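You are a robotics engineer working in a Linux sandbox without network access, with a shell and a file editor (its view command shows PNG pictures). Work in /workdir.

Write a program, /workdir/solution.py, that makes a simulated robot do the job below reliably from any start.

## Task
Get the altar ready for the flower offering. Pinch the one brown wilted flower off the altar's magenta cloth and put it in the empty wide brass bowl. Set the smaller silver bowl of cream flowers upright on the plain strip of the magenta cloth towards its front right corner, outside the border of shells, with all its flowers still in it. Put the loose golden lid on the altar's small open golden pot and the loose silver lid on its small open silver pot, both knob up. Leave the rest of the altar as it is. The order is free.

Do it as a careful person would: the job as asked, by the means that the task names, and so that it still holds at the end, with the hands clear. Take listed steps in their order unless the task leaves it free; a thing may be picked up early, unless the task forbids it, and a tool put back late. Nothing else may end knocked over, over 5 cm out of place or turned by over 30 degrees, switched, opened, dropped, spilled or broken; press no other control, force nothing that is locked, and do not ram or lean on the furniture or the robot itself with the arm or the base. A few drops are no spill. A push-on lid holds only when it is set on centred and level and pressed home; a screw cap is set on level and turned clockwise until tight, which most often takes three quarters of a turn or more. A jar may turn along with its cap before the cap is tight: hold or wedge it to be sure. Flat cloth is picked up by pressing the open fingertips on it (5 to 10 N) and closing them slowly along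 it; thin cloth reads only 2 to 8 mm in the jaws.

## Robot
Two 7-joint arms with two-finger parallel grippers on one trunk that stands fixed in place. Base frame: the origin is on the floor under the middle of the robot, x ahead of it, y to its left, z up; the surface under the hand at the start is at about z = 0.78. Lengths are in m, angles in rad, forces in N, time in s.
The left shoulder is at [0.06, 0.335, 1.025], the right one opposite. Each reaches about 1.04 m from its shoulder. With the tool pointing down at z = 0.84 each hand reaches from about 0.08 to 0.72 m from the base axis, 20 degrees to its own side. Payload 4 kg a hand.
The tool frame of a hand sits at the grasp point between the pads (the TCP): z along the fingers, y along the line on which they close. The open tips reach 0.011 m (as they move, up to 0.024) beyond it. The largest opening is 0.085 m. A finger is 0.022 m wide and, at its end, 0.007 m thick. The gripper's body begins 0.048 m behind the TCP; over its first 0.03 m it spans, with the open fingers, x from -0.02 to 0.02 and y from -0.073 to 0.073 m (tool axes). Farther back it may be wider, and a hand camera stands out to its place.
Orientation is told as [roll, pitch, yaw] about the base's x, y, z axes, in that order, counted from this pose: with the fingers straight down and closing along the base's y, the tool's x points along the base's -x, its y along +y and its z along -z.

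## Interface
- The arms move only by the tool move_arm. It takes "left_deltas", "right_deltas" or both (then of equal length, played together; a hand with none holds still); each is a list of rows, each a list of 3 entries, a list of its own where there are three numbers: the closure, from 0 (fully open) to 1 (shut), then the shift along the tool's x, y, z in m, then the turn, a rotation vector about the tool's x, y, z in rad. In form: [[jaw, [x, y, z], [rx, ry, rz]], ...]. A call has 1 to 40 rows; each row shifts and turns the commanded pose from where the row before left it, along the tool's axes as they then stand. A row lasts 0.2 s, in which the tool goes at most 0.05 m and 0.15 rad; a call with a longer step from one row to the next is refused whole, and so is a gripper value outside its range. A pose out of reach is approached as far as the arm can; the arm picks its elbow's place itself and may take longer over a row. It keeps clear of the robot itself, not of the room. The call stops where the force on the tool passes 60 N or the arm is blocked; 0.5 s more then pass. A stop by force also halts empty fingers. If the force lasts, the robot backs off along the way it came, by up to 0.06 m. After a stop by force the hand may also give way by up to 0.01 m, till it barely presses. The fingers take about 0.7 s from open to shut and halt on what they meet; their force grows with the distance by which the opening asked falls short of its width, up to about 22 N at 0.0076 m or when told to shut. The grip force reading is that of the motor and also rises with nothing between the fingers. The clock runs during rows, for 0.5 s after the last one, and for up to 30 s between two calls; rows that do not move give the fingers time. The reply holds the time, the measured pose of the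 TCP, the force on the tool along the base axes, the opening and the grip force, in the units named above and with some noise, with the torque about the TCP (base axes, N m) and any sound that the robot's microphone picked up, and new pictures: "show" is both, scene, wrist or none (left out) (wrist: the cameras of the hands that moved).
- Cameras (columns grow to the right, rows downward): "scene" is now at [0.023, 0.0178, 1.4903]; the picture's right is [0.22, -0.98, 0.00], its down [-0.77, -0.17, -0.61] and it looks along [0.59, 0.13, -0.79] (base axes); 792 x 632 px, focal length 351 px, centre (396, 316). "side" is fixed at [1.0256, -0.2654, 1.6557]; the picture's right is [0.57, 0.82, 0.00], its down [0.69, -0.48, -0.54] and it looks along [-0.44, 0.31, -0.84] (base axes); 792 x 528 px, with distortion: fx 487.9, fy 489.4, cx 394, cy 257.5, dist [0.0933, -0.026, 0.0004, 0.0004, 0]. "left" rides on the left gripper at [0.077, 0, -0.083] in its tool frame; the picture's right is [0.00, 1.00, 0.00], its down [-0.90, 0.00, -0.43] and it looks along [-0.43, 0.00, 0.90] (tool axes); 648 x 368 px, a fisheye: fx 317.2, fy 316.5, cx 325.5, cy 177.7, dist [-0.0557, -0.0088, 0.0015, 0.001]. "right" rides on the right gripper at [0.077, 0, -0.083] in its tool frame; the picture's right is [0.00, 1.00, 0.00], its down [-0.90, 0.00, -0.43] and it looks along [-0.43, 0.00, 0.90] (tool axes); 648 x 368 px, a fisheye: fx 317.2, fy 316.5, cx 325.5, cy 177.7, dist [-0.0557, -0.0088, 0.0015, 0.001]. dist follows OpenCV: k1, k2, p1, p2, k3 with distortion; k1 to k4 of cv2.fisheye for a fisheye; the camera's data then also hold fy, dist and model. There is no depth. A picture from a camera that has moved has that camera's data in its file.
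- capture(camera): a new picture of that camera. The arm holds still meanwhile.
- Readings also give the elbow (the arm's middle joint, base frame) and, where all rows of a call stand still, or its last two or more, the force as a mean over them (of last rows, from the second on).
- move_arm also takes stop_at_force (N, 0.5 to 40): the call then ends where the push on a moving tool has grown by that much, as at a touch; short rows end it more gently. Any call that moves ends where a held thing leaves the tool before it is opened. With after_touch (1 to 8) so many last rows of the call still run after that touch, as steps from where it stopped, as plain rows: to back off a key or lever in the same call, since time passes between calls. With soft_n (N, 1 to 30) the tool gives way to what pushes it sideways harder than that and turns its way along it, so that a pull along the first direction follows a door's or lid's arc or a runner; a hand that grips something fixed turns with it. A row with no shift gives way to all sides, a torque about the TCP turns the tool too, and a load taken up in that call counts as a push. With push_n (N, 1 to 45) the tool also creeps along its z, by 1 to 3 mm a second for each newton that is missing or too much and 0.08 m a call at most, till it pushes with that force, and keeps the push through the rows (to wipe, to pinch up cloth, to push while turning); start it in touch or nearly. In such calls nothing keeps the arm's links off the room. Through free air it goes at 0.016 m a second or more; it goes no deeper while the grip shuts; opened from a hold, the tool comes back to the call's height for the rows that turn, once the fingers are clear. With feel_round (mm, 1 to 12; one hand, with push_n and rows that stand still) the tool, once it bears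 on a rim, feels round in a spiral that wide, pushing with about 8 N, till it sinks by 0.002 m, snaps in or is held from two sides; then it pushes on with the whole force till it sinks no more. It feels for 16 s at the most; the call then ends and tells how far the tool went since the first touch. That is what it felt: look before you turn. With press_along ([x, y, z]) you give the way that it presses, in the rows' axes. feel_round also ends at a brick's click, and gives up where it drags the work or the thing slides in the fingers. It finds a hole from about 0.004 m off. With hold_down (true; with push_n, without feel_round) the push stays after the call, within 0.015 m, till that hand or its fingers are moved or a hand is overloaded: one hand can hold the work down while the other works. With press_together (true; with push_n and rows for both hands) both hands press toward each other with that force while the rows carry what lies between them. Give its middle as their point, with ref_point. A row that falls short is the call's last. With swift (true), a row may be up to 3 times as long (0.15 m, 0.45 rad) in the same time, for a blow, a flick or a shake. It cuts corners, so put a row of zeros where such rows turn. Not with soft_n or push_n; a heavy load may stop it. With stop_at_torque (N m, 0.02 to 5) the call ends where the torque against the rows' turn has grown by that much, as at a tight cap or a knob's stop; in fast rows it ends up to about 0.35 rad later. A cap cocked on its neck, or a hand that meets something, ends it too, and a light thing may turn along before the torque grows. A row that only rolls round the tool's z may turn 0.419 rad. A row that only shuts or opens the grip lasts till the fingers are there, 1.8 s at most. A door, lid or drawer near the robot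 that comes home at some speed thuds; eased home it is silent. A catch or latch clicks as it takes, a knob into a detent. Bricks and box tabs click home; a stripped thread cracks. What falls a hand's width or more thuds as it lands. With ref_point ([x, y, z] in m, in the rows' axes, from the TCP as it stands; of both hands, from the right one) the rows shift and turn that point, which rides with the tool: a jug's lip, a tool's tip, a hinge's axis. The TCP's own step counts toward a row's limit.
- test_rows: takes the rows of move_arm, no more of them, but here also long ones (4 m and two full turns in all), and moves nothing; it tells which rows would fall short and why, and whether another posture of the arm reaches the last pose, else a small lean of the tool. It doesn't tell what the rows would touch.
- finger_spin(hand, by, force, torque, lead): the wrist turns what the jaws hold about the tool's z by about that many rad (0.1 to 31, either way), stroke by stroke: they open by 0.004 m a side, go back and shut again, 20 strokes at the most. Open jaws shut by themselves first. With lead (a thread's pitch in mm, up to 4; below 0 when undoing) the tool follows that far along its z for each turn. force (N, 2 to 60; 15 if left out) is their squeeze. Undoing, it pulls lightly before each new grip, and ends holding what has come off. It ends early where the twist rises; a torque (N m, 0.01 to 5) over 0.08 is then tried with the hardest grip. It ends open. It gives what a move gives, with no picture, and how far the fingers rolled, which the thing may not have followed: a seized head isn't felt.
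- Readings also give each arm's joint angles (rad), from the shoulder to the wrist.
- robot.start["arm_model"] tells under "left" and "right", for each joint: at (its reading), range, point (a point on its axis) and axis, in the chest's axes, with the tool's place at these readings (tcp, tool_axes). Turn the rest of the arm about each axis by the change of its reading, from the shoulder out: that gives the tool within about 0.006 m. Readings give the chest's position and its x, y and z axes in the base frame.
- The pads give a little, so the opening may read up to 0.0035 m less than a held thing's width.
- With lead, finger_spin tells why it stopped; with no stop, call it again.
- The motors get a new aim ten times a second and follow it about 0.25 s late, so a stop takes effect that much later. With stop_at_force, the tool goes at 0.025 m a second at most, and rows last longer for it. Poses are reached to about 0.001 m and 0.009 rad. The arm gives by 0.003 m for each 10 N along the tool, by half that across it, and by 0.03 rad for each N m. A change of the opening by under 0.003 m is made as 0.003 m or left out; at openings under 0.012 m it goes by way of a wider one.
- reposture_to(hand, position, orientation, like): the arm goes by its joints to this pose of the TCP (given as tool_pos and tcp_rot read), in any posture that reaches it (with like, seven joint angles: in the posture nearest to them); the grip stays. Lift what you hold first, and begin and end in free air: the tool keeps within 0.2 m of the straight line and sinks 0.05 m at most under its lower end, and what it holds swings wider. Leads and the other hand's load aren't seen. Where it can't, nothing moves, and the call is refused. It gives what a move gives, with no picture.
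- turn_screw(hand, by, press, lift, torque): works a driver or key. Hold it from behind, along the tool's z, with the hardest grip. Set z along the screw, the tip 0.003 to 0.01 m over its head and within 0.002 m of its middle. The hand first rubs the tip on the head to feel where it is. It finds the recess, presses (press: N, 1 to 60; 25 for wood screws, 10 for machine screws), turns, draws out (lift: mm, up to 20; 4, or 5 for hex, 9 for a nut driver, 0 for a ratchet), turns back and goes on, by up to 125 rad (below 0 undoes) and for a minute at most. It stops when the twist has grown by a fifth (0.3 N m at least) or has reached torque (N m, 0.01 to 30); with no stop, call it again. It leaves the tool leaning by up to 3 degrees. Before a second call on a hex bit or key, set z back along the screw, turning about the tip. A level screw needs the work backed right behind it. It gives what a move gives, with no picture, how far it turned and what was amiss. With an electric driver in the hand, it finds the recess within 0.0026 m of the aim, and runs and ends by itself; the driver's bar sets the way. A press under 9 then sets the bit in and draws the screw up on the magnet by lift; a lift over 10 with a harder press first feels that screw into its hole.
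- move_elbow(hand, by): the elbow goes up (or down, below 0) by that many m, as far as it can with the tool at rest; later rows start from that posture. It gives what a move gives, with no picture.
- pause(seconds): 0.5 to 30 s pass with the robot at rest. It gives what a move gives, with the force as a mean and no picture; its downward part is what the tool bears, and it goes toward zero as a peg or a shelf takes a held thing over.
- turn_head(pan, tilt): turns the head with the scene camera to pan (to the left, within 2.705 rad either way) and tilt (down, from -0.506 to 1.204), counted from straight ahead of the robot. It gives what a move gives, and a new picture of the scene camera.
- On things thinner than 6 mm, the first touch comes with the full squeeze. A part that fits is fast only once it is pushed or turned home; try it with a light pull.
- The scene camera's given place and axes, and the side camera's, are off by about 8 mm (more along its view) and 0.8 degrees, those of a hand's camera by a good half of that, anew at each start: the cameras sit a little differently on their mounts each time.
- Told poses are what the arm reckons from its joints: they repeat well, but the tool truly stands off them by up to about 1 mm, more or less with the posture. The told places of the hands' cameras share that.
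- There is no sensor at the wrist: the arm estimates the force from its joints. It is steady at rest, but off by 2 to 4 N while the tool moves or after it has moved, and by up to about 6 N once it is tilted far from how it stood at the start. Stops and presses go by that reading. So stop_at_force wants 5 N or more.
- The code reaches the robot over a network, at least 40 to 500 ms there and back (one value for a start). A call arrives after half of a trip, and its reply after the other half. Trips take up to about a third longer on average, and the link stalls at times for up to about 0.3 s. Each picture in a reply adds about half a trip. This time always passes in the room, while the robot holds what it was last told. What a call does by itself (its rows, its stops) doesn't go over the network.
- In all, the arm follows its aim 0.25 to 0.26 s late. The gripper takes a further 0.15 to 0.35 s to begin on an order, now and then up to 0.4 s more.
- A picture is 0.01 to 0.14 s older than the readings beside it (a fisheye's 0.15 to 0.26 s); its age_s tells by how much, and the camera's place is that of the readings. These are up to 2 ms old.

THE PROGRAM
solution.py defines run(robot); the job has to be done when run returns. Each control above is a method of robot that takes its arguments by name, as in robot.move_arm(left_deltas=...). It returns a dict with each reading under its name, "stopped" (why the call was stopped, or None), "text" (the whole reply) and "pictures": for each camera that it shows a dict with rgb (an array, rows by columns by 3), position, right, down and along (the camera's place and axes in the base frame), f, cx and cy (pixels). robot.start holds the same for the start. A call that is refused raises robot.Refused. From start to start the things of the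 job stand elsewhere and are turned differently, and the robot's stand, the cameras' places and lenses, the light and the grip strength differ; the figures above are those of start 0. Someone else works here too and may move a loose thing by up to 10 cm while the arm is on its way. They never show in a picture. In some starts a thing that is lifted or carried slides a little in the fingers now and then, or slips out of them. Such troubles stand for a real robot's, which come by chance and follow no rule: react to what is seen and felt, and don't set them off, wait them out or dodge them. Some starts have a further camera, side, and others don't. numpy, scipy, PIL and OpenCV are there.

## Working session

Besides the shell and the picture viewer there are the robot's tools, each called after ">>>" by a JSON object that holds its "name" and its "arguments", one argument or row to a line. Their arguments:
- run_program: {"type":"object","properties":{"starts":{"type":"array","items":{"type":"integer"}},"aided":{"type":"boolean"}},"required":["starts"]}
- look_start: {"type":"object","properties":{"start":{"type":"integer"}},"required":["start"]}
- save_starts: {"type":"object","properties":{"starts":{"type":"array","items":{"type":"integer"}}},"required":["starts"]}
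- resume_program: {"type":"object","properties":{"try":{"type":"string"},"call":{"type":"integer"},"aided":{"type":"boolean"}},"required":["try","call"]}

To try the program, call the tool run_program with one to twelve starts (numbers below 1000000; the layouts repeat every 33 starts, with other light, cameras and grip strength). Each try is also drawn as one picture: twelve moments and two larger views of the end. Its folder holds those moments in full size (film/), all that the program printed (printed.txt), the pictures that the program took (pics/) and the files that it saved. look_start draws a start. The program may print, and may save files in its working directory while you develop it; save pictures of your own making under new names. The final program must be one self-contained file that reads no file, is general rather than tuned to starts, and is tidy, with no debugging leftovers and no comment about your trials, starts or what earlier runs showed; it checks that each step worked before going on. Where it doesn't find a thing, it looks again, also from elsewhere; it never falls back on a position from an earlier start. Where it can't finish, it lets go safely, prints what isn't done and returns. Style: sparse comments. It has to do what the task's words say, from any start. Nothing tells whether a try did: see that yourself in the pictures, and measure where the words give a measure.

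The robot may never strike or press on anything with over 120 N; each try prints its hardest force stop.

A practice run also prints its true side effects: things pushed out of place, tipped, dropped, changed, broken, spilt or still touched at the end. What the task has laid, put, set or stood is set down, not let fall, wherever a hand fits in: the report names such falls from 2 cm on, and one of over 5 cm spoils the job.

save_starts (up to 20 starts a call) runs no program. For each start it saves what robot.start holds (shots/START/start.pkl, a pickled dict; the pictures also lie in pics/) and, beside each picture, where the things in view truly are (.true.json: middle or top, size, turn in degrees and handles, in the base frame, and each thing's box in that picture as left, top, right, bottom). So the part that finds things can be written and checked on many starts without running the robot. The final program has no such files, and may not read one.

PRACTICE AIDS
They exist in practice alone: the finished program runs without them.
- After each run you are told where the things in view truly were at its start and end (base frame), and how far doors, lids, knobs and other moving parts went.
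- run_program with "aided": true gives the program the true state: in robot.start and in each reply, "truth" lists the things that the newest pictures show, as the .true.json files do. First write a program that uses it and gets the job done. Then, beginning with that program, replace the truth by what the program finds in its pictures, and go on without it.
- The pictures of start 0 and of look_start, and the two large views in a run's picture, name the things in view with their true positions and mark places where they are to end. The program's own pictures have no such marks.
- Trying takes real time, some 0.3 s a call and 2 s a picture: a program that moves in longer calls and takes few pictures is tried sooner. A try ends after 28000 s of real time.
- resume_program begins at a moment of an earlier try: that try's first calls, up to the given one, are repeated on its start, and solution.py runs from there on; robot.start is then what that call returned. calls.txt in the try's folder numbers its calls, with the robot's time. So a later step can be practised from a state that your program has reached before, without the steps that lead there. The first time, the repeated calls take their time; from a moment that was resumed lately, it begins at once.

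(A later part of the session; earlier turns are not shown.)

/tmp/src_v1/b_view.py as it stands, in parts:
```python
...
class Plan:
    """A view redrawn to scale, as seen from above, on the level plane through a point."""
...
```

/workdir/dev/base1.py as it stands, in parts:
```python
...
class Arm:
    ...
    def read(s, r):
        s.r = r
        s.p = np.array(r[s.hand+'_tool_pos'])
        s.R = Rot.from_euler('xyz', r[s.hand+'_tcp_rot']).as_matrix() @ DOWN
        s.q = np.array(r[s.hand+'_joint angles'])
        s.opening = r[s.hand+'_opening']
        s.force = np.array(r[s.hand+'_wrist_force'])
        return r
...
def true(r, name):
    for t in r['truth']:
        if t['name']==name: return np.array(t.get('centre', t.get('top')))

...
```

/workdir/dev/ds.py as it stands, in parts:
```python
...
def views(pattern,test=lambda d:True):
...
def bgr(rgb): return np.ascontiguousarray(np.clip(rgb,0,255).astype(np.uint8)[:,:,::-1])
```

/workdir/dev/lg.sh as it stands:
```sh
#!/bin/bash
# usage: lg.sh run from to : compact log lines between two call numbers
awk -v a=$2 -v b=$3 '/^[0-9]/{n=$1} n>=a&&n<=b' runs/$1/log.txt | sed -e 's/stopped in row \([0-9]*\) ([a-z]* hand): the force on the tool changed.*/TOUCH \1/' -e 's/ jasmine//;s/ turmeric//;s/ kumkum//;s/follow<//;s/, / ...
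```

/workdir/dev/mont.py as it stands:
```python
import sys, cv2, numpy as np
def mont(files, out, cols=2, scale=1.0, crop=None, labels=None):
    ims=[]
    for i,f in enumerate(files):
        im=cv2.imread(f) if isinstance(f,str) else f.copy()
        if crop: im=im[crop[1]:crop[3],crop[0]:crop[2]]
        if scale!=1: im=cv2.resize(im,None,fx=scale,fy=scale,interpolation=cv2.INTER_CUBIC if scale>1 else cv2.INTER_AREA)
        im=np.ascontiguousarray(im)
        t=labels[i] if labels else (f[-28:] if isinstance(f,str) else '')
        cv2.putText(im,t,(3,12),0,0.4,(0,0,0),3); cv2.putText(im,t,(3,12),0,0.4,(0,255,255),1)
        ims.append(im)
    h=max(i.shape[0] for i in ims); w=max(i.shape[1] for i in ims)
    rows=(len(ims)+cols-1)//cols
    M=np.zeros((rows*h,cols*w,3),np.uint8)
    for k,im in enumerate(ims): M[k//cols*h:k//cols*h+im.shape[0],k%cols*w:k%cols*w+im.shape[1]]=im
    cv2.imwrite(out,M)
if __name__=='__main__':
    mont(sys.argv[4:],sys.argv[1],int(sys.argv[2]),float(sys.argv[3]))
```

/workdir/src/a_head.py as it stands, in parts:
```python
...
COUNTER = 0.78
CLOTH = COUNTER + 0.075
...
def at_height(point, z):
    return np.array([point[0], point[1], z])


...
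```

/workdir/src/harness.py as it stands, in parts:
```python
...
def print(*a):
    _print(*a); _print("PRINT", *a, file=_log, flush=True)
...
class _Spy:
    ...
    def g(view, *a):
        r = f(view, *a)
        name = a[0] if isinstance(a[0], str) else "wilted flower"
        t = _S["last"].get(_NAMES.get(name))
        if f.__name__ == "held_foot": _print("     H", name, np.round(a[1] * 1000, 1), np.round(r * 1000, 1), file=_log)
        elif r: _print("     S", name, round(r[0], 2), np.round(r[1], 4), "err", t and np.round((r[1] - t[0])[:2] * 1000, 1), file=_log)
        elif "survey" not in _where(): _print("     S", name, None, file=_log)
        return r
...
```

>>> {"name": "run_program", "arguments": {
  "starts": [3,7,15,24,6,8,10,12],
  "aided": true
}}

```text
start 3: the program ran to its end; ended at 319 s after 176 calls; force stops 0; side effects: none; picture: runs/022_start3/film.png
truly, at the start (base frame, m): wilted jasmine flower middle [0.704, -0.302, 0.857], turned 154.0 degrees; brass offering bowl middle [0.496, -0.191, 0.802], turned -31.0 degrees; small flower bowl middle [0.62, -0.101, 0.797], turned -90.0 degrees; magenta cloth top [0.765, -0.313, 0.855], turned -92.0 degrees; golden turmeric pot lid middle [0.511, 0.111, 0.792], turned 107.0 degrees; golden turmeric pot middle [0.76, 0.116, 0.868], turned -47.0 degrees; silver kumkum pot lid middle [0.37, 0.162, 0.799], turned 82.0 degrees; silver kumkum pot middle [0.859, 0.117, 0.867], turned 55.0 degrees; white tube rack middle [0.517, -0.475, 0.9], turned -88.0 degrees; shallow white basket middle [0.517, -0.475, 0.953], turned -88.0 degrees; cream jasmine flower middle [0.602, -0.101, 0.808], turned -24.0 degrees; teaspoon middle [0.495, -0.015, 0.787], turned -82.0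 degrees; cream jasmine flower middle [0.614, -0.119, 0.808], turned 13.0 degrees; cream jasmine flower middle [0.604, -0.109, 0.802], turned -178.0 degrees; cowrie shell middle [0.708, 0.04, 0.86], turned 92.0 degrees; cowrie shell middle [0.696, -0.223, 0.86], turned 92.0 degrees
truly, at the end (base frame, m): wilted jasmine flower middle [0.496, -0.172, 0.787], turned -164.0 degrees; brass offering bowl middle [0.496, -0.191, 0.802], turned -31.0 degrees; small flower bowl middle [0.763, -0.316, 0.872], turned -144.0 degrees; magenta cloth top [0.765, -0.313, 0.855], turned -92.0 degrees; golden turmeric pot lid middle [0.76, 0.116, 0.89], turned 116.0 degrees; golden turmeric pot middle [0.761, 0.118, 0.868], turned -45.0 degrees; silver kumkum pot lid middle [0.859, 0.117, 0.896], turned 140.0 degrees; silver kumkum pot middle [0.859, 0.117, 0.867], turned 56.0 degrees; white tube rack middle [0.517, -0.475, 0.9], turned -88.0 degrees; shallow white basket middle [0.517, -0.475, 0.953], turned -88.0 degrees; long cotton wick middle [0.537, 0.512, 0.84], turned -150.0 degrees; tamarind paste dish middle [0.51, 0.39, 0.787], turned -90.0 degrees; brass oil lamp middle [0.55, 0.52, 0.815], turned -150.0 degrees
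(emulated drop) wilted flower [ 0.486 -0.178  0.863]
the wilted flower slipped out of the fingers
The altar is ready.
END golden off 2 z 0.89 tilt 0; silver off 0 z 0.896 tilt 0; flower off 19; bowl off 4 tilt 0

start 7: the program ran to its end; ended at 241 s after 135 calls; force stops 0; side effects: none; picture: runs/022_start7/film.png
truly, at the start (base frame, m): wilted jasmine flower middle [0.702, -0.205, 0.858], turned -58.0 degrees; brass offering bowl middle [0.515, -0.085, 0.802], turned -90.0 degrees; small flower bowl middle [0.62, -0.001, 0.797], turned -90.0 degrees; magenta cloth top [0.765, -0.213, 0.855], turned -92.0 degrees; golden turmeric pot lid middle [0.377, 0.132, 0.792], turned 69.0 degrees; golden turmeric pot middle [0.711, 0.196, 0.868], turned 5.0 degrees; silver kumkum pot lid middle [0.332, 0.334, 0.799], turned 115.0 degrees; silver kumkum pot middle [0.803, 0.211, 0.867], turned -105.0 degrees; white tube rack middle [0.517, -0.375, 0.9], turned -88.0 degrees; shallow white basket middle [0.517, -0.375, 0.953], turned -88.0 degrees; soap paste dish middle [0.51, -0.578, 0.787], turned -90.0 degrees; steel water jug middle [0.55, -0.68, 0.843], turned -90.0 degrees; teaspoon middle [0.495, 0.085, 0.787], turned -82.0 degrees; cowrie shell middle [0.708, 0.14, 0.86], turned 92.0 degrees; cowrie shell middle [0.706, 0.118, 0.859], turned 93.0 degrees; cowrie shell middle [0.707, 0.088, 0.86], turned -97.0 degrees
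truly, at the end (base frame, m): wilted jasmine flower middle [0.607, 0.029, 0.783], turned -24.0 degrees; brass offering bowl middle [0.515, -0.085, 0.802], turned -90.0 degrees; small flower bowl middle [0.765, -0.217, 0.872], turned -76.0 degrees; magenta cloth top [0.765, -0.213, 0.855], turned -92.0 degrees; golden turmeric pot lid middle [0.713, 0.196, 0.89], turned 101.0 degrees; golden turmeric pot middle [0.713, 0.196, 0.868], turned 7.0 degrees; silver kumkum pot lid middle [0.802, 0.211, 0.896], turned -167.0 degrees; silver kumkum pot middle [0.803, 0.211, 0.867], turned -105.0 degrees; white tube rack middle [0.517, -0.375, 0.9], turned -88.0 degrees; shallow white basket middle [0.517, -0.375, 0.953], turned -88.0 degrees; tamarind paste dish middle [0.51, 0.49, 0.787], turned -90.0 degrees; long cotton wick middle [0.537, 0.612, 0.84], turned -150.0 degrees; soap paste dish middle [0.51, -0.578, 0.787], turned -90.0 degrees; brass oil lamp middle [0.55, 0.62, 0.815], turned -150.0 degrees; steel water jug middle [0.55, -0.68, 0.843], turned -90.0 degrees; steel water pot middle [0.635, -0.432, 0.813], turned -90.0 degrees
(emulated drop) wilted flower [0.578 0.03  0.867]
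the wilted flower slipped out of the fingers
The altar is ready.
END golden off 0 z 0.89 tilt 0; silver off 1 z 0.896 tilt 0; flower off 146; bowl off 4 tilt 0

start 15: the program ran to its end; ended at 419 s after 237 calls; force stops 0; side effects: none; picture: runs/022_start15/film.png
truly, at the start (base frame, m): wilted jasmine flower middle [0.731, -0.254, 0.857], turned 85.0 degrees; brass offering bowl middle [0.515, -0.135, 0.802], turned -90.0 degrees; small flower bowl middle [0.62, -0.051, 0.797], turned -90.0 degrees; magenta cloth top [0.765, -0.263, 0.855], turned -92.0 degrees; golden turmeric pot lid middle [0.398, -0.054, 0.792], turned 64.0 degrees; golden turmeric pot middle [0.73, 0.166, 0.868], turned -123.0 degrees; silver kumkum pot lid middle [0.423, 0.349, 0.799], turned -73.0 degrees; silver kumkum pot middle [1.003, 0.142, 0.867], turned 79.0 degrees; white tube rack middle [0.517, -0.425, 0.9], turned -88.0 degrees; shallow white basket middle [0.517, -0.425, 0.953], turned -88.0 degrees; teaspoon middle [0.495, 0.035, 0.787], turned -82.0 degrees; cowrie shell middle [0.708, 0.09, 0.86], turned 92.0 degrees; cowrie shell middle [0.706, 0.068, 0.859], turned 93.0 degrees; cowrie shell middle [0.707, 0.038, 0.86], turned -97.0 degrees; cream jasmine flower middle [0.615, -0.034, 0.808], turned 176.0 degrees; cowrie shell middle [0.728, 0.096, 0.859], turned 1.0 degrees
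truly, at the end (base frame, m): wilted jasmine flower middle [0.552, -0.186, 0.783], turned -75.0 degrees; brass offering bowl middle [0.515, -0.135, 0.802], turned -90.0 degrees; small flower bowl middle [0.765, -0.262, 0.872], turned -69.0 degrees; magenta cloth top [0.765, -0.263, 0.855], turned -92.0 degrees; golden turmeric pot lid middle [0.731, 0.166, 0.89], turned 98.0 degrees; golden turmeric pot middle [0.73, 0.165, 0.868], turned -123.0 degrees; silver kumkum pot lid middle [1.003, 0.141, 0.896], turned -35.0 degrees; silver kumkum pot middle [1.004, 0.141, 0.867], turned 79.0 degrees; white tube rack middle [0.517, -0.425, 0.9], turned -88.0 degrees; shallow white basket middle [0.517, -0.425, 0.953], turned -88.0 degrees; long cotton wick middle [0.537, 0.562, 0.84], turned -150.0 degrees; tamarind paste dish middle [0.51, 0.44, 0.787], turned -90.0 degrees; brass oil lamp middle [0.55, 0.57, 0.815], turned -150.0 degrees; soap paste dish middle [0.51, -0.628, 0.787], turned -90.0 degrees; steel water pot middle [0.635, -0.482, 0.813], turned -90.0 degrees
truly, parts that move: top left drawer unit drawer slides from 0 (shut) to 470 (open) mm: 0 at the start, 0 to 0 on the way, 0 at the end
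(emulated drop) wilted flower [ 0.534 -0.159  0.866]
the wilted flower slipped out of the fingers
the wilted flower is not in the brass bowl
the wilted flower is not where it was
the wilted flower is not where it was
the wilted flower is not where it was
the wilted flower is not where it was
the wilted flower is not where it was
Not done: the wilted flower into the brass bowl
END golden off 1 z 0.89 tilt 0; silver off 1 z 0.896 tilt 0; flower off 63; bowl off 1 tilt 0

start 24: the program ran to its end; ended at 282 s after 152 calls; force stops 0; side effects: none; picture: runs/022_start24/film.png
truly, at the start (base frame, m): wilted jasmine flower middle [0.778, -0.25, 0.857], turned -133.0 degrees; brass offering bowl middle [0.565, -0.135, 0.802], turned -90.0 degrees; small flower bowl middle [0.67, -0.051, 0.797], turned -90.0 degrees; magenta cloth top [0.815, -0.263, 0.855], turned -92.0 degrees; golden turmeric pot lid middle [0.534, 0.218, 0.792], turned 32.0 degrees; golden turmeric pot middle [0.792, 0.146, 0.868], turned -92.0 degrees; silver kumkum pot lid middle [0.362, 0.105, 0.799], turned -83.0 degrees; silver kumkum pot middle [0.913, 0.152, 0.867], turned -160.0 degrees; white tube rack middle [0.567, -0.425, 0.9], turned -88.0 degrees; shallow white basket middle [0.567, -0.425, 0.953], turned -88.0 degrees; teaspoon middle [0.545, 0.035, 0.787], turned -82.0 degrees; cream jasmine flower middle [0.652, -0.051, 0.808], turned -24.0 degrees; cowrie shell middle [0.746, -0.173, 0.86], turned 92.0 degrees; cream jasmine flower middle [0.664, -0.069, 0.808], turned 13.0 degrees; cowrie shell middle [0.748, -0.148, 0.859], turned 87.0 degrees; cowrie shell middle [0.756, -0.193, 0.86], turned -1.0 degrees
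truly, at the end (base frame, m): wilted jasmine flower middle [0.608, 0.018, 0.783], turned -106.0 degrees; brass offering bowl middle [0.565, -0.135, 0.802], turned -90.0 degrees; small flower bowl middle [0.811, -0.264, 0.872], turned -73.0 degrees; magenta cloth top [0.815, -0.263, 0.855], turned -92.0 degrees; golden turmeric pot lid middle [0.791, 0.147, 0.89], turned 32.0 degrees; golden turmeric pot middle [0.792, 0.146, 0.868], turned -91.0 degrees; silver kumkum pot lid middle [0.914, 0.15, 0.896], turned -20.0 degrees; silver kumkum pot middle [0.914, 0.151, 0.867], turned -160.0 degrees; white tube rack middle [0.567, -0.425, 0.9], turned -88.0 degrees; shallow white basket middle [0.567, -0.425, 0.953], turned -88.0 degrees; tamarind paste dish middle [0.56, 0.44, 0.787], turned -90.0 degrees; long cotton wick middle [0.587, 0.562, 0.84], turned -150.0 degrees; brass oil lamp middle [0.6, 0.57, 0.815], turned -150.0 degrees
(emulated drop) wilted flower [0.603 0.033 0.864]
the wilted flower slipped out of the fingers
The altar is ready.
END golden off 1 z 0.89 tilt 0; silver off 1 z 0.896 tilt 0; flower off 159; bowl off 4 tilt 0

start 6: the program ran to its end; ended at 275 s after 151 calls; force stops 0; side effects: none; picture: runs/022_start6/film.png
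truly, at the start (base frame, m): wilted jasmine flower middle [0.72, -0.241, 0.857], turned -90.0 degrees; brass offering bowl middle [0.515, -0.135, 0.802], turned -90.0 degrees; small flower bowl middle [0.62, -0.051, 0.797], turned -90.0 degrees; magenta cloth top [0.765, -0.263, 0.855], turned -92.0 degrees; golden turmeric pot lid middle [0.398, 0.159, 0.792], turned -122.0 degrees; golden turmeric pot middle [0.721, 0.169, 0.868], turned -75.0 degrees; silver kumkum pot lid middle [0.405, 0.326, 0.799], turned -98.0 degrees; silver kumkum pot middle [0.831, 0.161, 0.867], turned 5.0 degrees; white tube rack middle [0.517, -0.425, 0.9], turned -88.0 degrees; shallow white basket middle [0.517, -0.425, 0.953], turned -88.0 degrees; soap paste dish middle [0.51, -0.628, 0.787], turned -90.0 degrees; steel water jug middle [0.55, -0.73, 0.843], turned -90.0 degrees; steel water pot middle [0.635, -0.482, 0.813], turned -90.0 degrees; teaspoon middle [0.495, 0.035, 0.787], turned -82.0 degrees; oiled cotton wick middle [0.682, 0.26, 0.824], turned -70.0 degrees; cowrie shell middle [0.708, 0.09, 0.86], turned 92.0 degrees
truly, at the end (base frame, m): wilted jasmine flower middle [0.567, -0.002, 0.783], turned -60.0 degrees; brass offering bowl middle [0.515, -0.135, 0.802], turned -90.0 degrees; small flower bowl middle [0.765, -0.265, 0.872], turned -71.0 degrees; magenta cloth top [0.765, -0.263, 0.855], turned -92.0 degrees; golden turmeric pot lid middle [0.72, 0.169, 0.89], turned -109.0 degrees; golden turmeric pot middle [0.72, 0.169, 0.868], turned -74.0 degrees; silver kumkum pot lid middle [0.831, 0.16, 0.896], turned -82.0 degrees; silver kumkum pot middle [0.831, 0.16, 0.867], turned 5.0 degrees; white tube rack middle [0.517, -0.425, 0.9], turned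 -88.0 degrees; shallow white basket middle [0.517, -0.425, 0.953], turned -88.0 degrees; long cotton wick middle [0.537, 0.562, 0.84], turned -150.0 degrees; tamarind paste dish middle [0.51, 0.44, 0.787], turned -90.0 degrees; brass oil lamp middle [0.55, 0.57, 0.815], turned -150.0 degrees; soap paste dish middle [0.51, -0.628, 0.787], turned -90.0 degrees; steel water pot middle [0.635, -0.482, 0.813], turned -90.0 degrees
(emulated drop) wilted flower [0.561 0.009 0.865]
the wilted flower slipped out of the fingers
the silver lid slipped out of the fingers
The altar is ready.
END golden off 0 z 0.89 tilt 0; silver off 0 z 0.896 tilt 0; flower off 143; bowl off 2 tilt 0

start 8: the program ran to its end; ended at 307 s after 169 calls; force stops 0; side effects: none; picture: runs/022_start8/film.png
truly, at the start (base frame, m): wilted jasmine flower middle [0.708, -0.244, 0.857], turned -18.0 degrees; brass offering bowl middle [0.5, -0.12, 0.802], turned 179.0 degrees; small flower bowl middle [0.62, -0.051, 0.797], turned -90.0 degrees; magenta cloth top [0.765, -0.263, 0.855], turned -92.0 degrees; golden turmeric pot lid middle [0.427, 0.094, 0.792], turned -40.0 degrees; golden turmeric pot middle [0.724, 0.172, 0.868], turned 48.0 degrees; silver kumkum pot lid middle [0.438, 0.165, 0.799], turned 89.0 degrees; silver kumkum pot middle [0.848, 0.146, 0.867], turned -90.0 degrees; white tube rack middle [0.517, -0.425, 0.9], turned -88.0 degrees; shallow white basket middle [0.517, -0.425, 0.953], turned -88.0 degrees; teaspoon middle [0.495, 0.035, 0.787], turned -82.0 degrees; cowrie shell middle [0.708, 0.09, 0.86], turned 92.0 degrees; cowrie shell middle [0.706, 0.068, 0.859], turned 93.0 degrees; cowrie shell middle [0.707, 0.038, 0.86], turned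 -97.0 degrees; oiled cotton wick middle [0.682, 0.26, 0.824], turned -70.0 degrees; cowrie shell middle [0.728, 0.096, 0.859], turned 1.0 degrees
truly, at the end (base frame, m): wilted jasmine flower middle [0.756, -0.283, 0.888], turned 28.0 degrees; brass offering bowl middle [0.5, -0.12, 0.802], turned 179.0 degrees; small flower bowl middle [0.763, -0.265, 0.872], turned -70.0 degrees; magenta cloth top [0.765, -0.263, 0.855], turned -92.0 degrees; golden turmeric pot lid middle [0.726, 0.172, 0.89], turned -23.0 degrees; golden turmeric pot middle [0.724, 0.173, 0.868], turned 48.0 degrees; silver kumkum pot lid middle [0.848, 0.146, 0.896], turned 100.0 degrees; silver kumkum pot middle [0.848, 0.146, 0.867], turned -90.0 degrees; white tube rack middle [0.517, -0.425, 0.9], turned -88.0 degrees; shallow white basket middle [0.517, -0.425, 0.953], turned -88.0 degrees; tamarind paste dish middle [0.51, 0.44, 0.787], turned -90.0 degrees; long cotton wick middle [0.537, 0.562, 0.84], turned -150.0 degrees; brass oil lamp middle [0.55, 0.57, 0.815], turned -150.0 degrees; soap paste dish middle [0.51, -0.628, 0.787], turned -90.0 degrees; steel water pot middle [0.635, -0.482, 0.813], turned -90.0 degrees
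(emulated drop) wilted flower [ 0.595 -0.049  0.87 ]
the wilted flower slipped out of the fingers
The altar is ready.
END golden off 2 z 0.89 tilt 0; silver off 0 z 0.896 tilt 0; flower off 303; bowl off 3 tilt 0

start 10: the program ran to its end; ended at 293 s after 164 calls; force stops 0; side effects: wilted flower was dropped, not set down; picture: runs/022_start10/film.png
truly, at the start (base frame, m): wilted jasmine flower middle [0.725, -0.256, 0.857], turned -42.0 degrees; brass offering bowl middle [0.515, -0.135, 0.802], turned -90.0 degrees; small flower bowl middle [0.62, -0.051, 0.797], turned -90.0 degrees; magenta cloth top [0.765, -0.263, 0.855], turned -92.0 degrees; golden turmeric pot lid middle [0.362, 0.026, 0.792], turned 152.0 degrees; golden turmeric pot middle [0.748, 0.16, 0.868], turned 145.0 degrees; silver kumkum pot lid middle [0.402, 0.307, 0.799], turned 129.0 degrees; silver kumkum pot middle [0.816, 0.144, 0.867], turned 6.0 degrees; white tube rack middle [0.517, -0.425, 0.9], turned -88.0 degrees; shallow white basket middle [0.517, -0.425, 0.953], turned -88.0 degrees; teaspoon middle [0.495, 0.035, 0.787], turned -82.0 degrees; oiled cotton wick middle [0.682, 0.26, 0.824], turned -70.0 degrees; cowrie shell middle [0.708, 0.09, 0.86], turned 92.0 degrees; cowrie shell middle [0.706, 0.068, 0.859], turned 93.0 degrees; tamarind paste dish middle [0.51, 0.44, 0.787], turned -90.0 degrees; cowrie shell middle [0.728, 0.096, 0.859], turned 1.0 degrees
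truly, at the end (base frame, m): wilted jasmine flower middle [0.648, -0.221, 0.783], turned -90.0 degrees; brass offering bowl middle [0.515, -0.135, 0.802], turned -90.0 degrees; small flower bowl middle [0.763, -0.265, 0.872], turned -70.0 degrees; magenta cloth top [0.765, -0.263, 0.855], turned -92.0 degrees; golden turmeric pot lid middle [0.747, 0.159, 0.89], turned -176.0 degrees; golden turmeric pot middle [0.748, 0.16, 0.868], turned 145.0 degrees; silver kumkum pot lid middle [0.816, 0.143, 0.896], turned 158.0 degrees; silver kumkum pot middle [0.816, 0.144, 0.867], turned 6.0 degrees; white tube rack middle [0.517, -0.425, 0.9], turned -88.0 degrees; shallow white basket middle [0.517, -0.425, 0.953], turned -88.0 degrees; tamarind paste dish middle [0.51, 0.44, 0.787], turned -90.0 degrees; long cotton wick middle [0.537, 0.562, 0.84], turned -150.0 degrees; brass oil lamp middle [0.55, 0.57, 0.815], turned -150.0 degrees; soap paste dish middle [0.51, -0.628, 0.787], turned -90.0 degrees; steel water pot middle [0.635, -0.482, 0.813], turned -90.0 degrees
(emulated drop) wilted flower [ 0.63  -0.208  0.882]
the wilted flower slipped out of the fingers
The altar is ready.
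END golden off 1 z 0.89 tilt 0; silver off 1 z 0.896 tilt 0; flower off 158; bowl off 3 tilt 0

start 12: the program ran to its end; ended at 318 s after 168 calls; force stops 0; side effects: none; picture: runs/022_start12/film.png
truly, at the start (base frame, m): wilted jasmine flower middle [0.707, -0.206, 0.857], turned 132.0 degrees; brass offering bowl middle [0.515, -0.085, 0.802], turned -90.0 degrees; small flower bowl middle [0.62, -0.001, 0.797], turned -90.0 degrees; magenta cloth top [0.765, -0.213, 0.855], turned -92.0 degrees; golden turmeric pot lid middle [0.35, 0.088, 0.792], turned 43.0 degrees; golden turmeric pot middle [0.76, 0.199, 0.868], turned -90.0 degrees; silver kumkum pot lid middle [0.41, 0.331, 0.799], turned 3.0 degrees; silver kumkum pot middle [0.837, 0.218, 0.867], turned 56.0 degrees; white tube rack middle [0.517, -0.375, 0.9], turned -88.0 degrees; shallow white basket middle [0.517, -0.375, 0.953], turned -88.0 degrees; teaspoon middle [0.495, 0.085, 0.787], turned -82.0 degrees; soap paste dish middle [0.51, -0.578, 0.787], turned -90.0 degrees; cowrie shell middle [0.708, 0.14, 0.86], turned 92.0 degrees; cowrie shell middle [0.706, 0.118, 0.859], turned 93.0 degrees; steel water jug middle [0.55, -0.68, 0.843], turned -90.0 degrees; cowrie shell middle [0.707, 0.088, 0.86], turned -97.0 degrees
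truly, at the end (base frame, m): wilted jasmine flower middle [0.536, 0.054, 0.783], turned 151.0 degrees; brass offering bowl middle [0.421, -0.087, 0.802], turned -91.0 degrees; small flower bowl middle [0.764, -0.215, 0.872], turned -71.0 degrees; magenta cloth top [0.765, -0.213, 0.855], turned -92.0 degrees; golden turmeric pot lid middle [0.758, 0.199, 0.89], turned 69.0 degrees; golden turmeric pot middle [0.759, 0.198, 0.868], turned -90.0 degrees; silver kumkum pot lid middle [0.837, 0.218, 0.896], turned 23.0 degrees; silver kumkum pot middle [0.837, 0.218, 0.867], turned 56.0 degrees; white tube rack middle [0.517, -0.375, 0.9], turned -88.0 degrees; shallow white basket middle [0.517, -0.375, 0.953], turned -88.0 degrees; tamarind paste dish middle [0.51, 0.49, 0.787], turned -90.0 degrees; long cotton wick middle [0.537, 0.612, 0.84], turned -150.0 degrees; soap paste dish middle [0.51, -0.578, 0.787], turned -90.0 degrees; brass oil lamp middle [0.55, 0.62, 0.815], turned -150.0 degrees; steel water pot middle [0.635, -0.432, 0.813], turned -90.0 degrees; steel water jug middle [0.55, -0.68, 0.843], turned -90.0 degrees
(emulated drop) wilted flower [0.535 0.039 0.863]
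the wilted flower slipped out of the fingers
the flower bowl slipped out of the fingers
The altar is ready.
END golden off 1 z 0.89 tilt 0; silver off 0 z 0.896 tilt 0; flower off 182; bowl off 2 tilt 0
```

```bash
cd /workdir && for r in runs/022_*; do echo "$r: $(grep ' P ' $r/log.txt | tr -s ' ' | tr '\n' ';') pinch: $(grep 'grip<pinch' $r/log.txt | sed 's/.* w \([0-9.]*\) g \([0-9.]*\).*/\1:\2/' | awk 'NR%2==0' | tr '\n' ' ')"; done; grep -n "left the tool" -A3 runs/022_start12/log.txt | sed 's/ q \[[^]]*\]//' | cut -c1-170; cat > /tmp/f1.py <<'EOF'
exec(open('/workdir/dev/ds.py').read())
ims=[];labs=[]
for v in views('022_start3 022_start7 022_start10 022_start15', lambda d:d['where'][:1]==['close_in'] and 'clear_flower' in d['where'] or 'search' in d['where']):
    if v.tag[-3:] in ('008',): continue
    if 's15' in v.tag and int(v.tag[-3:])>16: continue
    ims.append(bgr(v.rgb)[0:368,110:540]); labs.append(v.tag+' '+v.d['where'][1])
mont(ims[:12],'/tmp/m.png',4,0.8,labels=labs)
EOF
python3 /tmp/f1.py; dev/lg.sh 022_start15 50 90 | grep -E " S |VIEW|PRINT" | head -24
```

```text
runs/022_start10:  P 0.004 0.09; P 0.022 0.19; pinch: 0.02:0.1 0.02:0.0 0.02:0.0 0.0195:0.9 
runs/022_start12:  P 0.004 0.08; P 0.022 0.16; pinch: 0.0204:0.0 0.0204:0.0 0.0196:0.4 
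runs/022_start15:  P 0.004 0.22; P 0.022 0.04; pinch: 0.0206:0.0 0.0199:0.4 
runs/022_start24:  P 0.004 0.25; P 0.022 0.18; pinch: 0.02:0.0 0.02:0.1 0.02:0.0 0.02:0.0 0.0196:1.3 
runs/022_start3:  P 0.004 0.17; P 0.022 0.3; pinch: 0.0203:0.1 0.0197:0.2 0.0197:0.1 0.0197:0.2 0.02:0.0 0.0197:1.2 
runs/022_start6:  P 0.004 0.06; P 0.022 0.15; pinch: 0.0204:0.1 0.0197:0.4 
runs/022_start7:  P 0.004 0.11; P 0.022 0.18; pinch: 0.0204:0.0 0.0197:0.9 
runs/022_start8:  P 0.004 0.12; P 0.022 0.18; pinch: 0.0208:0.1 0.0201:0.0 0.0201:0.1 0.0201:0.0 0.0201:0.0 0.0195:1.3 
76:72 133.8 follow<carry_aside<set_bowl r 11 [0.6195, -0.0755, 0.8331] w 0.0599 g 0.1 F [0.3, -1.4, -0.7] stopped in row 7 (right hand): the held thing left the tool; the
77-      T small flower bowl [0.622, -0.049, 0.797] 0 [0.78, 0.815]
78-   VIEW 14 right check_load<carry_aside<set_bowl
79-PRINT the flower bowl slipped out of the fingers
   VIEW 9 right check_load<travel<close_in
PRINT the wilted flower slipped out of the fingers
   VIEW 10 right close_in<clear_flower<attempt
     S brass bowl 0.96 [ 0.515  -0.1356  0.78  ] err [ 0.  -0.6]
PRINT the wilted flower is not in the brass bowl
   VIEW 11 right view_from<search<attempt
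     S wilted flower 0.18 [0.5547 0.2821 0.78  ] err [  2.7 468.1]
     S wilted flower None
   VIEW 12 right view_from<search<attempt
     S wilted flower None
     S wilted flower None
   VIEW 13 right view_from<search<attempt
     S wilted flower 0.16 [0.5537 0.2823 0.78  ] err [  1.7 468.3]
     S wilted flower None
   VIEW 14 right close_in<pinch_flower<clear_flower
     S wilted flower None
   VIEW 15 right close_in<pinch_flower<clear_flower
     S wilted flower None
PRINT the wilted flower is not where it was
   VIEW 16 right view_from<search<attempt
     S wilted flower None
     S wilted flower None
   VIEW 17 right view_from<search<attempt
     S wilted flower 0.13 [0.5543 0.2808 0.78  ] err [  2.3 466.8]
```

View /tmp/m.png

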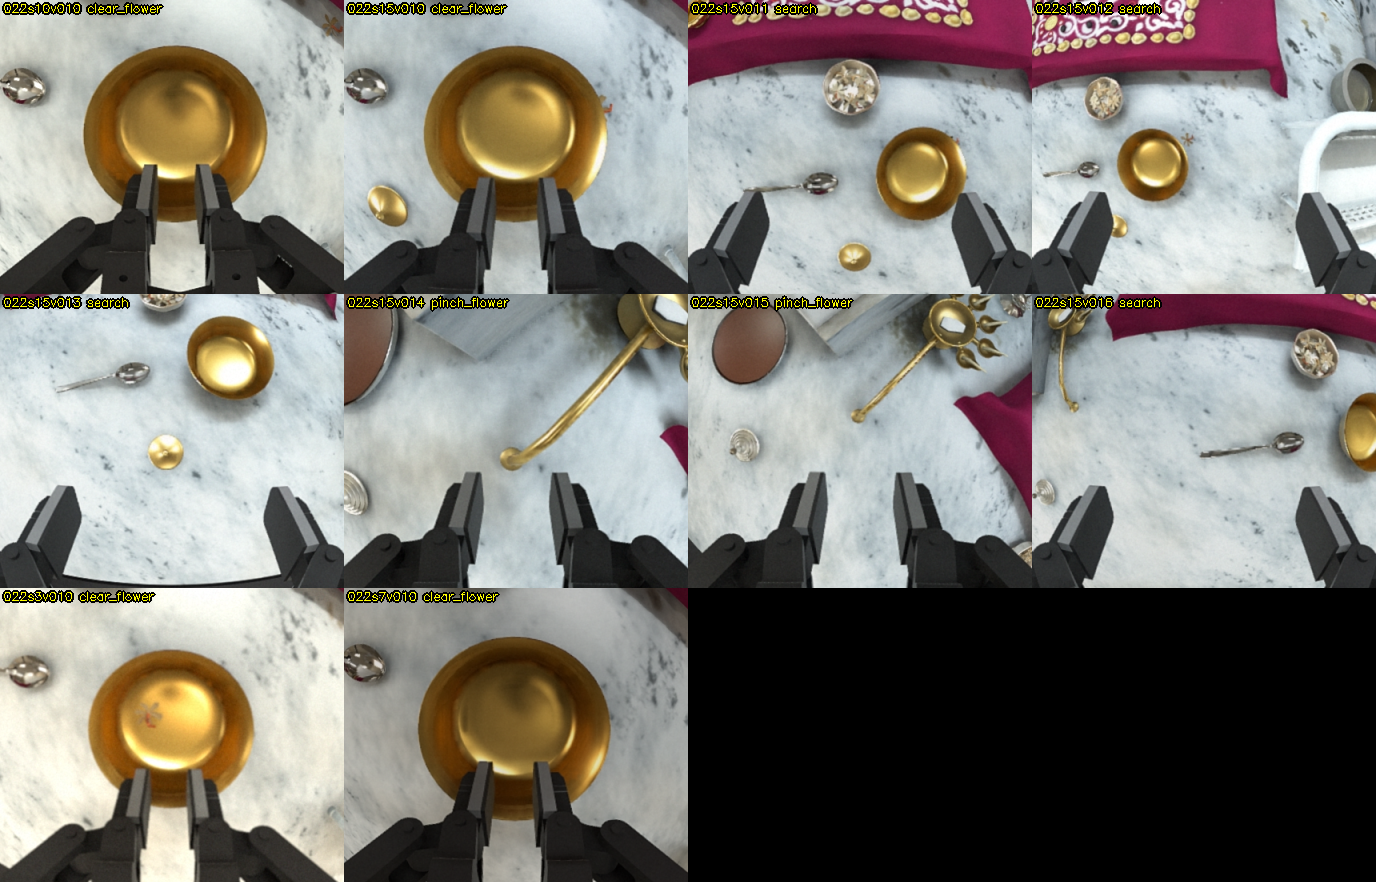

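```bash
cd /workdir && cat > /tmp/f4.py <<'EOF'
exec(open('/workdir/dev/ds.py').read())
ims=[];labs=[]
for v in views('022_*'):
    t=v.true.get('wilted flower')
    if not t or t['centre'][2]>.785 or v.tool is None: continue
    c=np.array(t['centre'])
    P=Plan(v,c,0.025,0.0004)
    if P.seen.mean()<.8: continue
    ims.append(bgr(P.rgb)); labs.append(v.tag[3:]+' %.2f'%np.linalg.norm(v.position-c))
print(len(ims))
mont(ims[:66],'/tmp/m.png',11,1,labels=labs)
EOF
python3 /tmp/f4.py
```

```text
76
```

View /tmp/m.png

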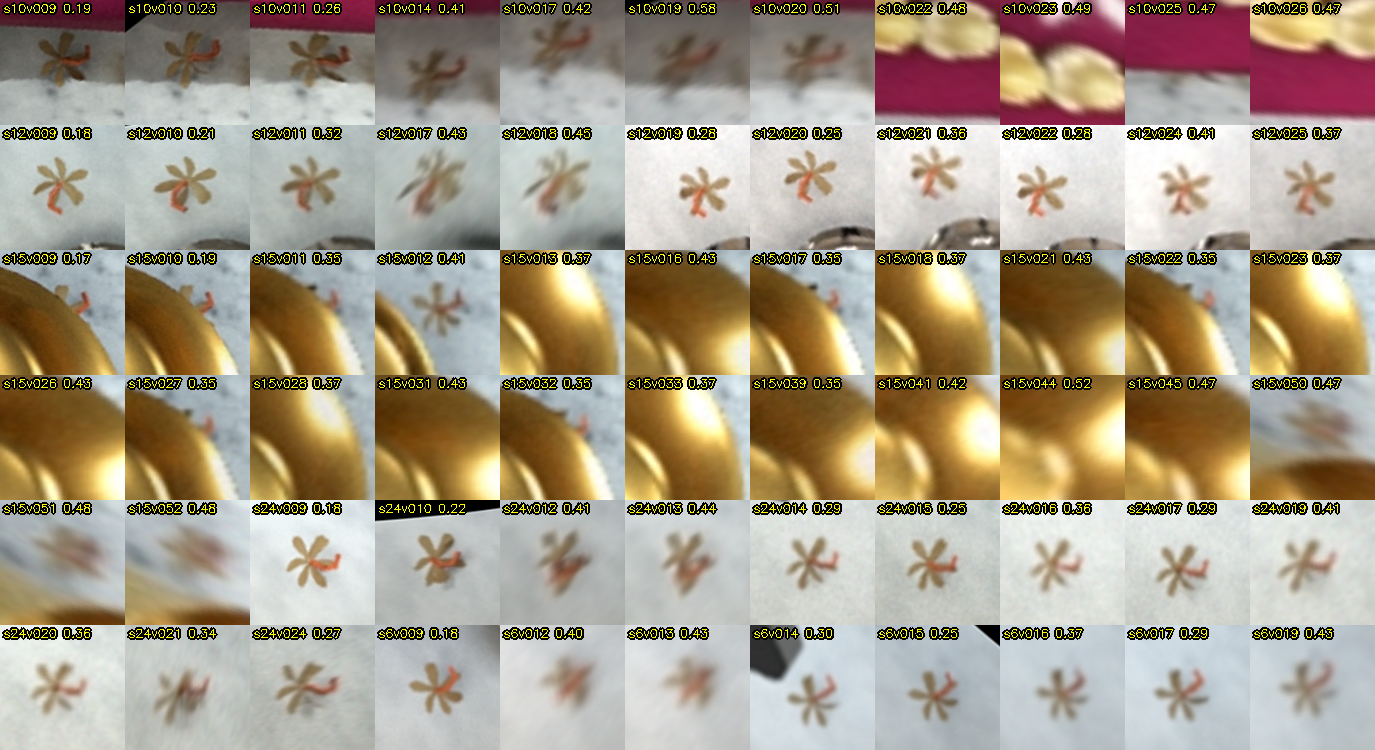

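```bash
cd /workdir && cat > /tmp/f5.py <<'EOF'
exec(open('/workdir/dev/ds.py').read())
import collections
def starriness(plan, wt, eps):
    shades = np.log(plan.rgb + 20)
    shades = np.dstack([shades, wt * (shades[..., 0] - shades[..., 2])])
    span=np.arange(-int(0.009/plan.step),int(0.009/plan.step)+1)*plan.step
    around = span + 1j * span[:, None]
    ring = ((np.abs(around) >= 0.005) & (np.abs(around) <= 0.008)).astype(float); ring/=ring.sum()
    mean=lambda v,k: fftconvolve(v,k[...,None],'same',axes=(0,1))
    six=2*np.sum(np.abs(mean(shades,ring*np.exp(6j*np.angle(around))))**2,axis=-1)
    var=np.sum(mean(shades**2,ring)-mean(shades,ring)**2,axis=-1)
    return six/(var+eps)*(ndimage.distance_transform_edt(np.pad(plan.seen,1))[1:-1,1:-1]*plan.step>0.0075)
modes=[(2,.01),(2,.003),(0,.003)]
R=collections.defaultdict(list)
for v in views('022_* 013_*', lambda d:d['tool'] is not None and (d['hand']=='right' or 'calibrate' in d['where'])):
    L=v.d['last']; g=v.d['goal']
    t=v.true.get('wilted flower'); c=np.array(t['centre']) if t else np.array([9,9,9.])
    for level in (COUNTER,CLOTH):
        if level==CLOTH and ('calibrate' in v.d['where']): continue
        if v.position[2]-level>.46: continue
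        plan=Plan(v,at_height(v.position,level+.003),min(v.position[2]-level,.2),0.001)
        X,Y=plan.points[...,0]-g[0]+.765,plan.points[...,1]-g[1]-.263
        ok=(X<.665)&(Y>-.37) if level==COUNTER else (X>.665)&(X<1.03)&(Y>-.32)&((Y<-.205)|(X<.69))
        for n,r in (('small flower bowl',.045),('brass offering bowl',.054)):
            if n in L:
                b=np.array(L[n][0]); top=at_height(b,L[n][2][1]); s=(v.position[2]-level)/(v.position[2]-top[2]); p=v.position+(top-v.position)*s
                if 'small' in n: ok&=np.linalg.norm(plan.points[...,:2]-p[:2],axis=-1)>.035*s
                else: ok&=np.linalg.norm(plan.points[...,:2]-b[:2],axis=-1)>.04
        d=np.linalg.norm(plan.points[...,:2]-(v.position+(c-v.position)*(v.position[2]-level-.003)/(v.position[2]-c[2]))[:2],axis=-1)
        here=abs(c[2]-level-.003)<.002 and t['tilt']<20 and (d<.01).any() and plan.seen[d<.01].all()
        tr=[];fa=[]
        for m in modes:
            s=starriness(plan,*m)*ok
            f=s*(d>.012); i=np.unravel_index(f.argmax(),f.shape); fa.append(f.max())
            if m==modes[0]: fp=(round(X[i],2),round(Y[i],2))
            if here:
                f=s*(d<.009); i=np.unravel_index(f.argmax(),f.shape); tr.append(f.max())
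                if m==modes[0]: err=np.round((plan.points[i]-c)[:2]*1000)
        R['false',level].append((fa,v.tag+str([float(x) for x in fp])))
        if here:
            D=np.linalg.norm(v.position-c)
            R['true',level,'near' if D<.24 else 'mid' if D<.37 else 'far'].append((tr,v.tag+' %.2f'%D+str(err)))
for k,x in sorted(R.items()):
    a=np.array([y[0] for y in x]); o=np.argsort(a[:,0]*(-1 if k[0]=='false' else 1))[:6]
    print(k,len(a),'min',a.min(0).round(2),'med',np.median(a,0).round(2),'max',a.max(0).round(2)); print('    ',[x[i][1]+' %.2f'%a[i,0] for i in o])
print([y[1] for y in R['true',CLOTH,'near']])
EOF
time python3 /tmp/f5.py
```

```text
('false', 0.78) 259 min [0.05 0.06 0.05] med [0.16 0.18 0.19] max [0.29 0.32 0.36]
     ['013s11v001[0.49, 0.07] 0.29', '022s10v009[0.64, -0.06] 0.28', '013s11v014[0.5, 0.07] 0.28', '013s7v003[0.49, 0.07] 0.26', '013s15v015[0.5, 0.01] 0.25', '013s7v024[0.49, 0.07] 0.25']
('false', 0.855) 166 min [0. 0. 0.] med [0.08 0.11 0.11] max [0.41 0.43 0.47]
     ['022s6v013[0.9, -0.26] 0.41', '022s3v012[0.92, -0.21] 0.35', '022s24v013[0.91, -0.26] 0.31', '022s8v013[0.9, -0.26] 0.31', '022s3v013[0.91, -0.22] 0.30', '013s3v013[0.87, -0.28] 0.28']
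('true', 0.78, 'far') 6 min [0.01 0.01 0.01] med [0.02 0.02 0.01] max [0.5  0.54 0.6 ]
     ['022s15v013 0.37[-4.  7.] 0.01', '022s15v028 0.37[-3.  7.] 0.02', '022s15v023 0.37[-1.  8.] 0.02', '022s15v018 0.37[-2.  8.] 0.02', '022s15v033 0.37[-2.  8.] 0.02', '022s15v012 0.41[-0. -1.] 0.50']
('true', 0.78, 'mid') 20 min [0. 0. 0.] med [0.45 0.48 0.51] max [0.59 0.62 0.64]
     ['022s10v011 0.26[207. 368.] 0.00', '022s15v039 0.35[105. 404.] 0.00', '022s15v022 0.35[-1. -3.] 0.01', '022s15v027 0.35[-1. -3.] 0.01', '022s15v011 0.35[-4.  6.] 0.01', '022s15v032 0.35[-2. -3.] 0.01']
('true', 0.78, 'near') 10 min [0.04 0.04 0.03] med [0.36 0.37 0.35] max [0.58 0.59 0.59]
     ['022s15v009 0.17[-4. -3.] 0.04', '022s15v010 0.19[-3. -2.] 0.04', '022s24v010 0.22[ 0. -0.] 0.30', '022s12v010 0.21[3. 0.] 0.32', '022s10v010 0.23[-0. -0.] 0.36', '022s10v009 0.19[-1.  0.] 0.36']
('true', 0.855, 'far') 18 min [0.1  0.1  0.11] med [0.35 0.36 0.41] max [0.53 0.55 0.6 ]
     ['022s6v007 0.37[-4.  3.] 0.10', '013s3v005 0.44[-1.  3.] 0.12', '022s24v007 0.38[-2.  2.] 0.16', '022s6v005 0.45[-2.  1.] 0.17', '022s3v005 0.44[-1.  3.] 0.18', '022s10v007 0.38[1. 1.] 0.24']
('true', 0.855, 'mid') 10 min [0.07 0.07 0.08] med [0.23 0.24 0.24] max [0.54 0.55 0.57]
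     ['022s15v007 0.37[-2. -1.] 0.07', '013s15v007 0.37[-2. -1.] 0.08', '022s3v007 0.36[-2.  5.] 0.12', '013s3v007 0.36[-2.  4.] 0.17', '013s16v007 0.37[-3.  2.] 0.20', '013s11v007 0.37[-2. -1.] 0.27']
('true', 0.855, 'near') 14 min [0.31 0.32 0.37] med [0.43 0.44 0.48] max [0.49 0.5  0.57]
     ['022s6v008 0.16[-2.  0.] 0.31', '022s7v008 0.16[ 0. -0.] 0.32', '022s10v008 0.16[ 0. -1.] 0.34', '013s7v008 0.15[ 0. -0.] 0.38', '022s3v008 0.16[1. 1.] 0.40', '013s3v008 0.16[2. 1.] 0.42']
['013s11v008 0.16[-0.  1.]', '013s15v008 0.14[ 2. -1.]', '013s16v008 0.16[-0.  1.]', '013s25v008 0.16[-1.  2.]', '013s3v008 0.16[2. 1.]', '013s7v008 0.15[ 0. -0.]', '022s10v008 0.16[ 0. -1.]', '022s12v008 0.16[2. 1.]', '022s15v008 0.15[2. 1.]', '022s24v008 0.16[0. 1.]', '022s3v008 0.16[1. 1.]', '022s6v008 0.16[-2.  0.]', '022s7v008 0.16[ 0. -0.]', '022s8v008 0.17[ 1. -3.]']
real	1m48.545s
user	1m36.394s
sys	0m12.956s
```

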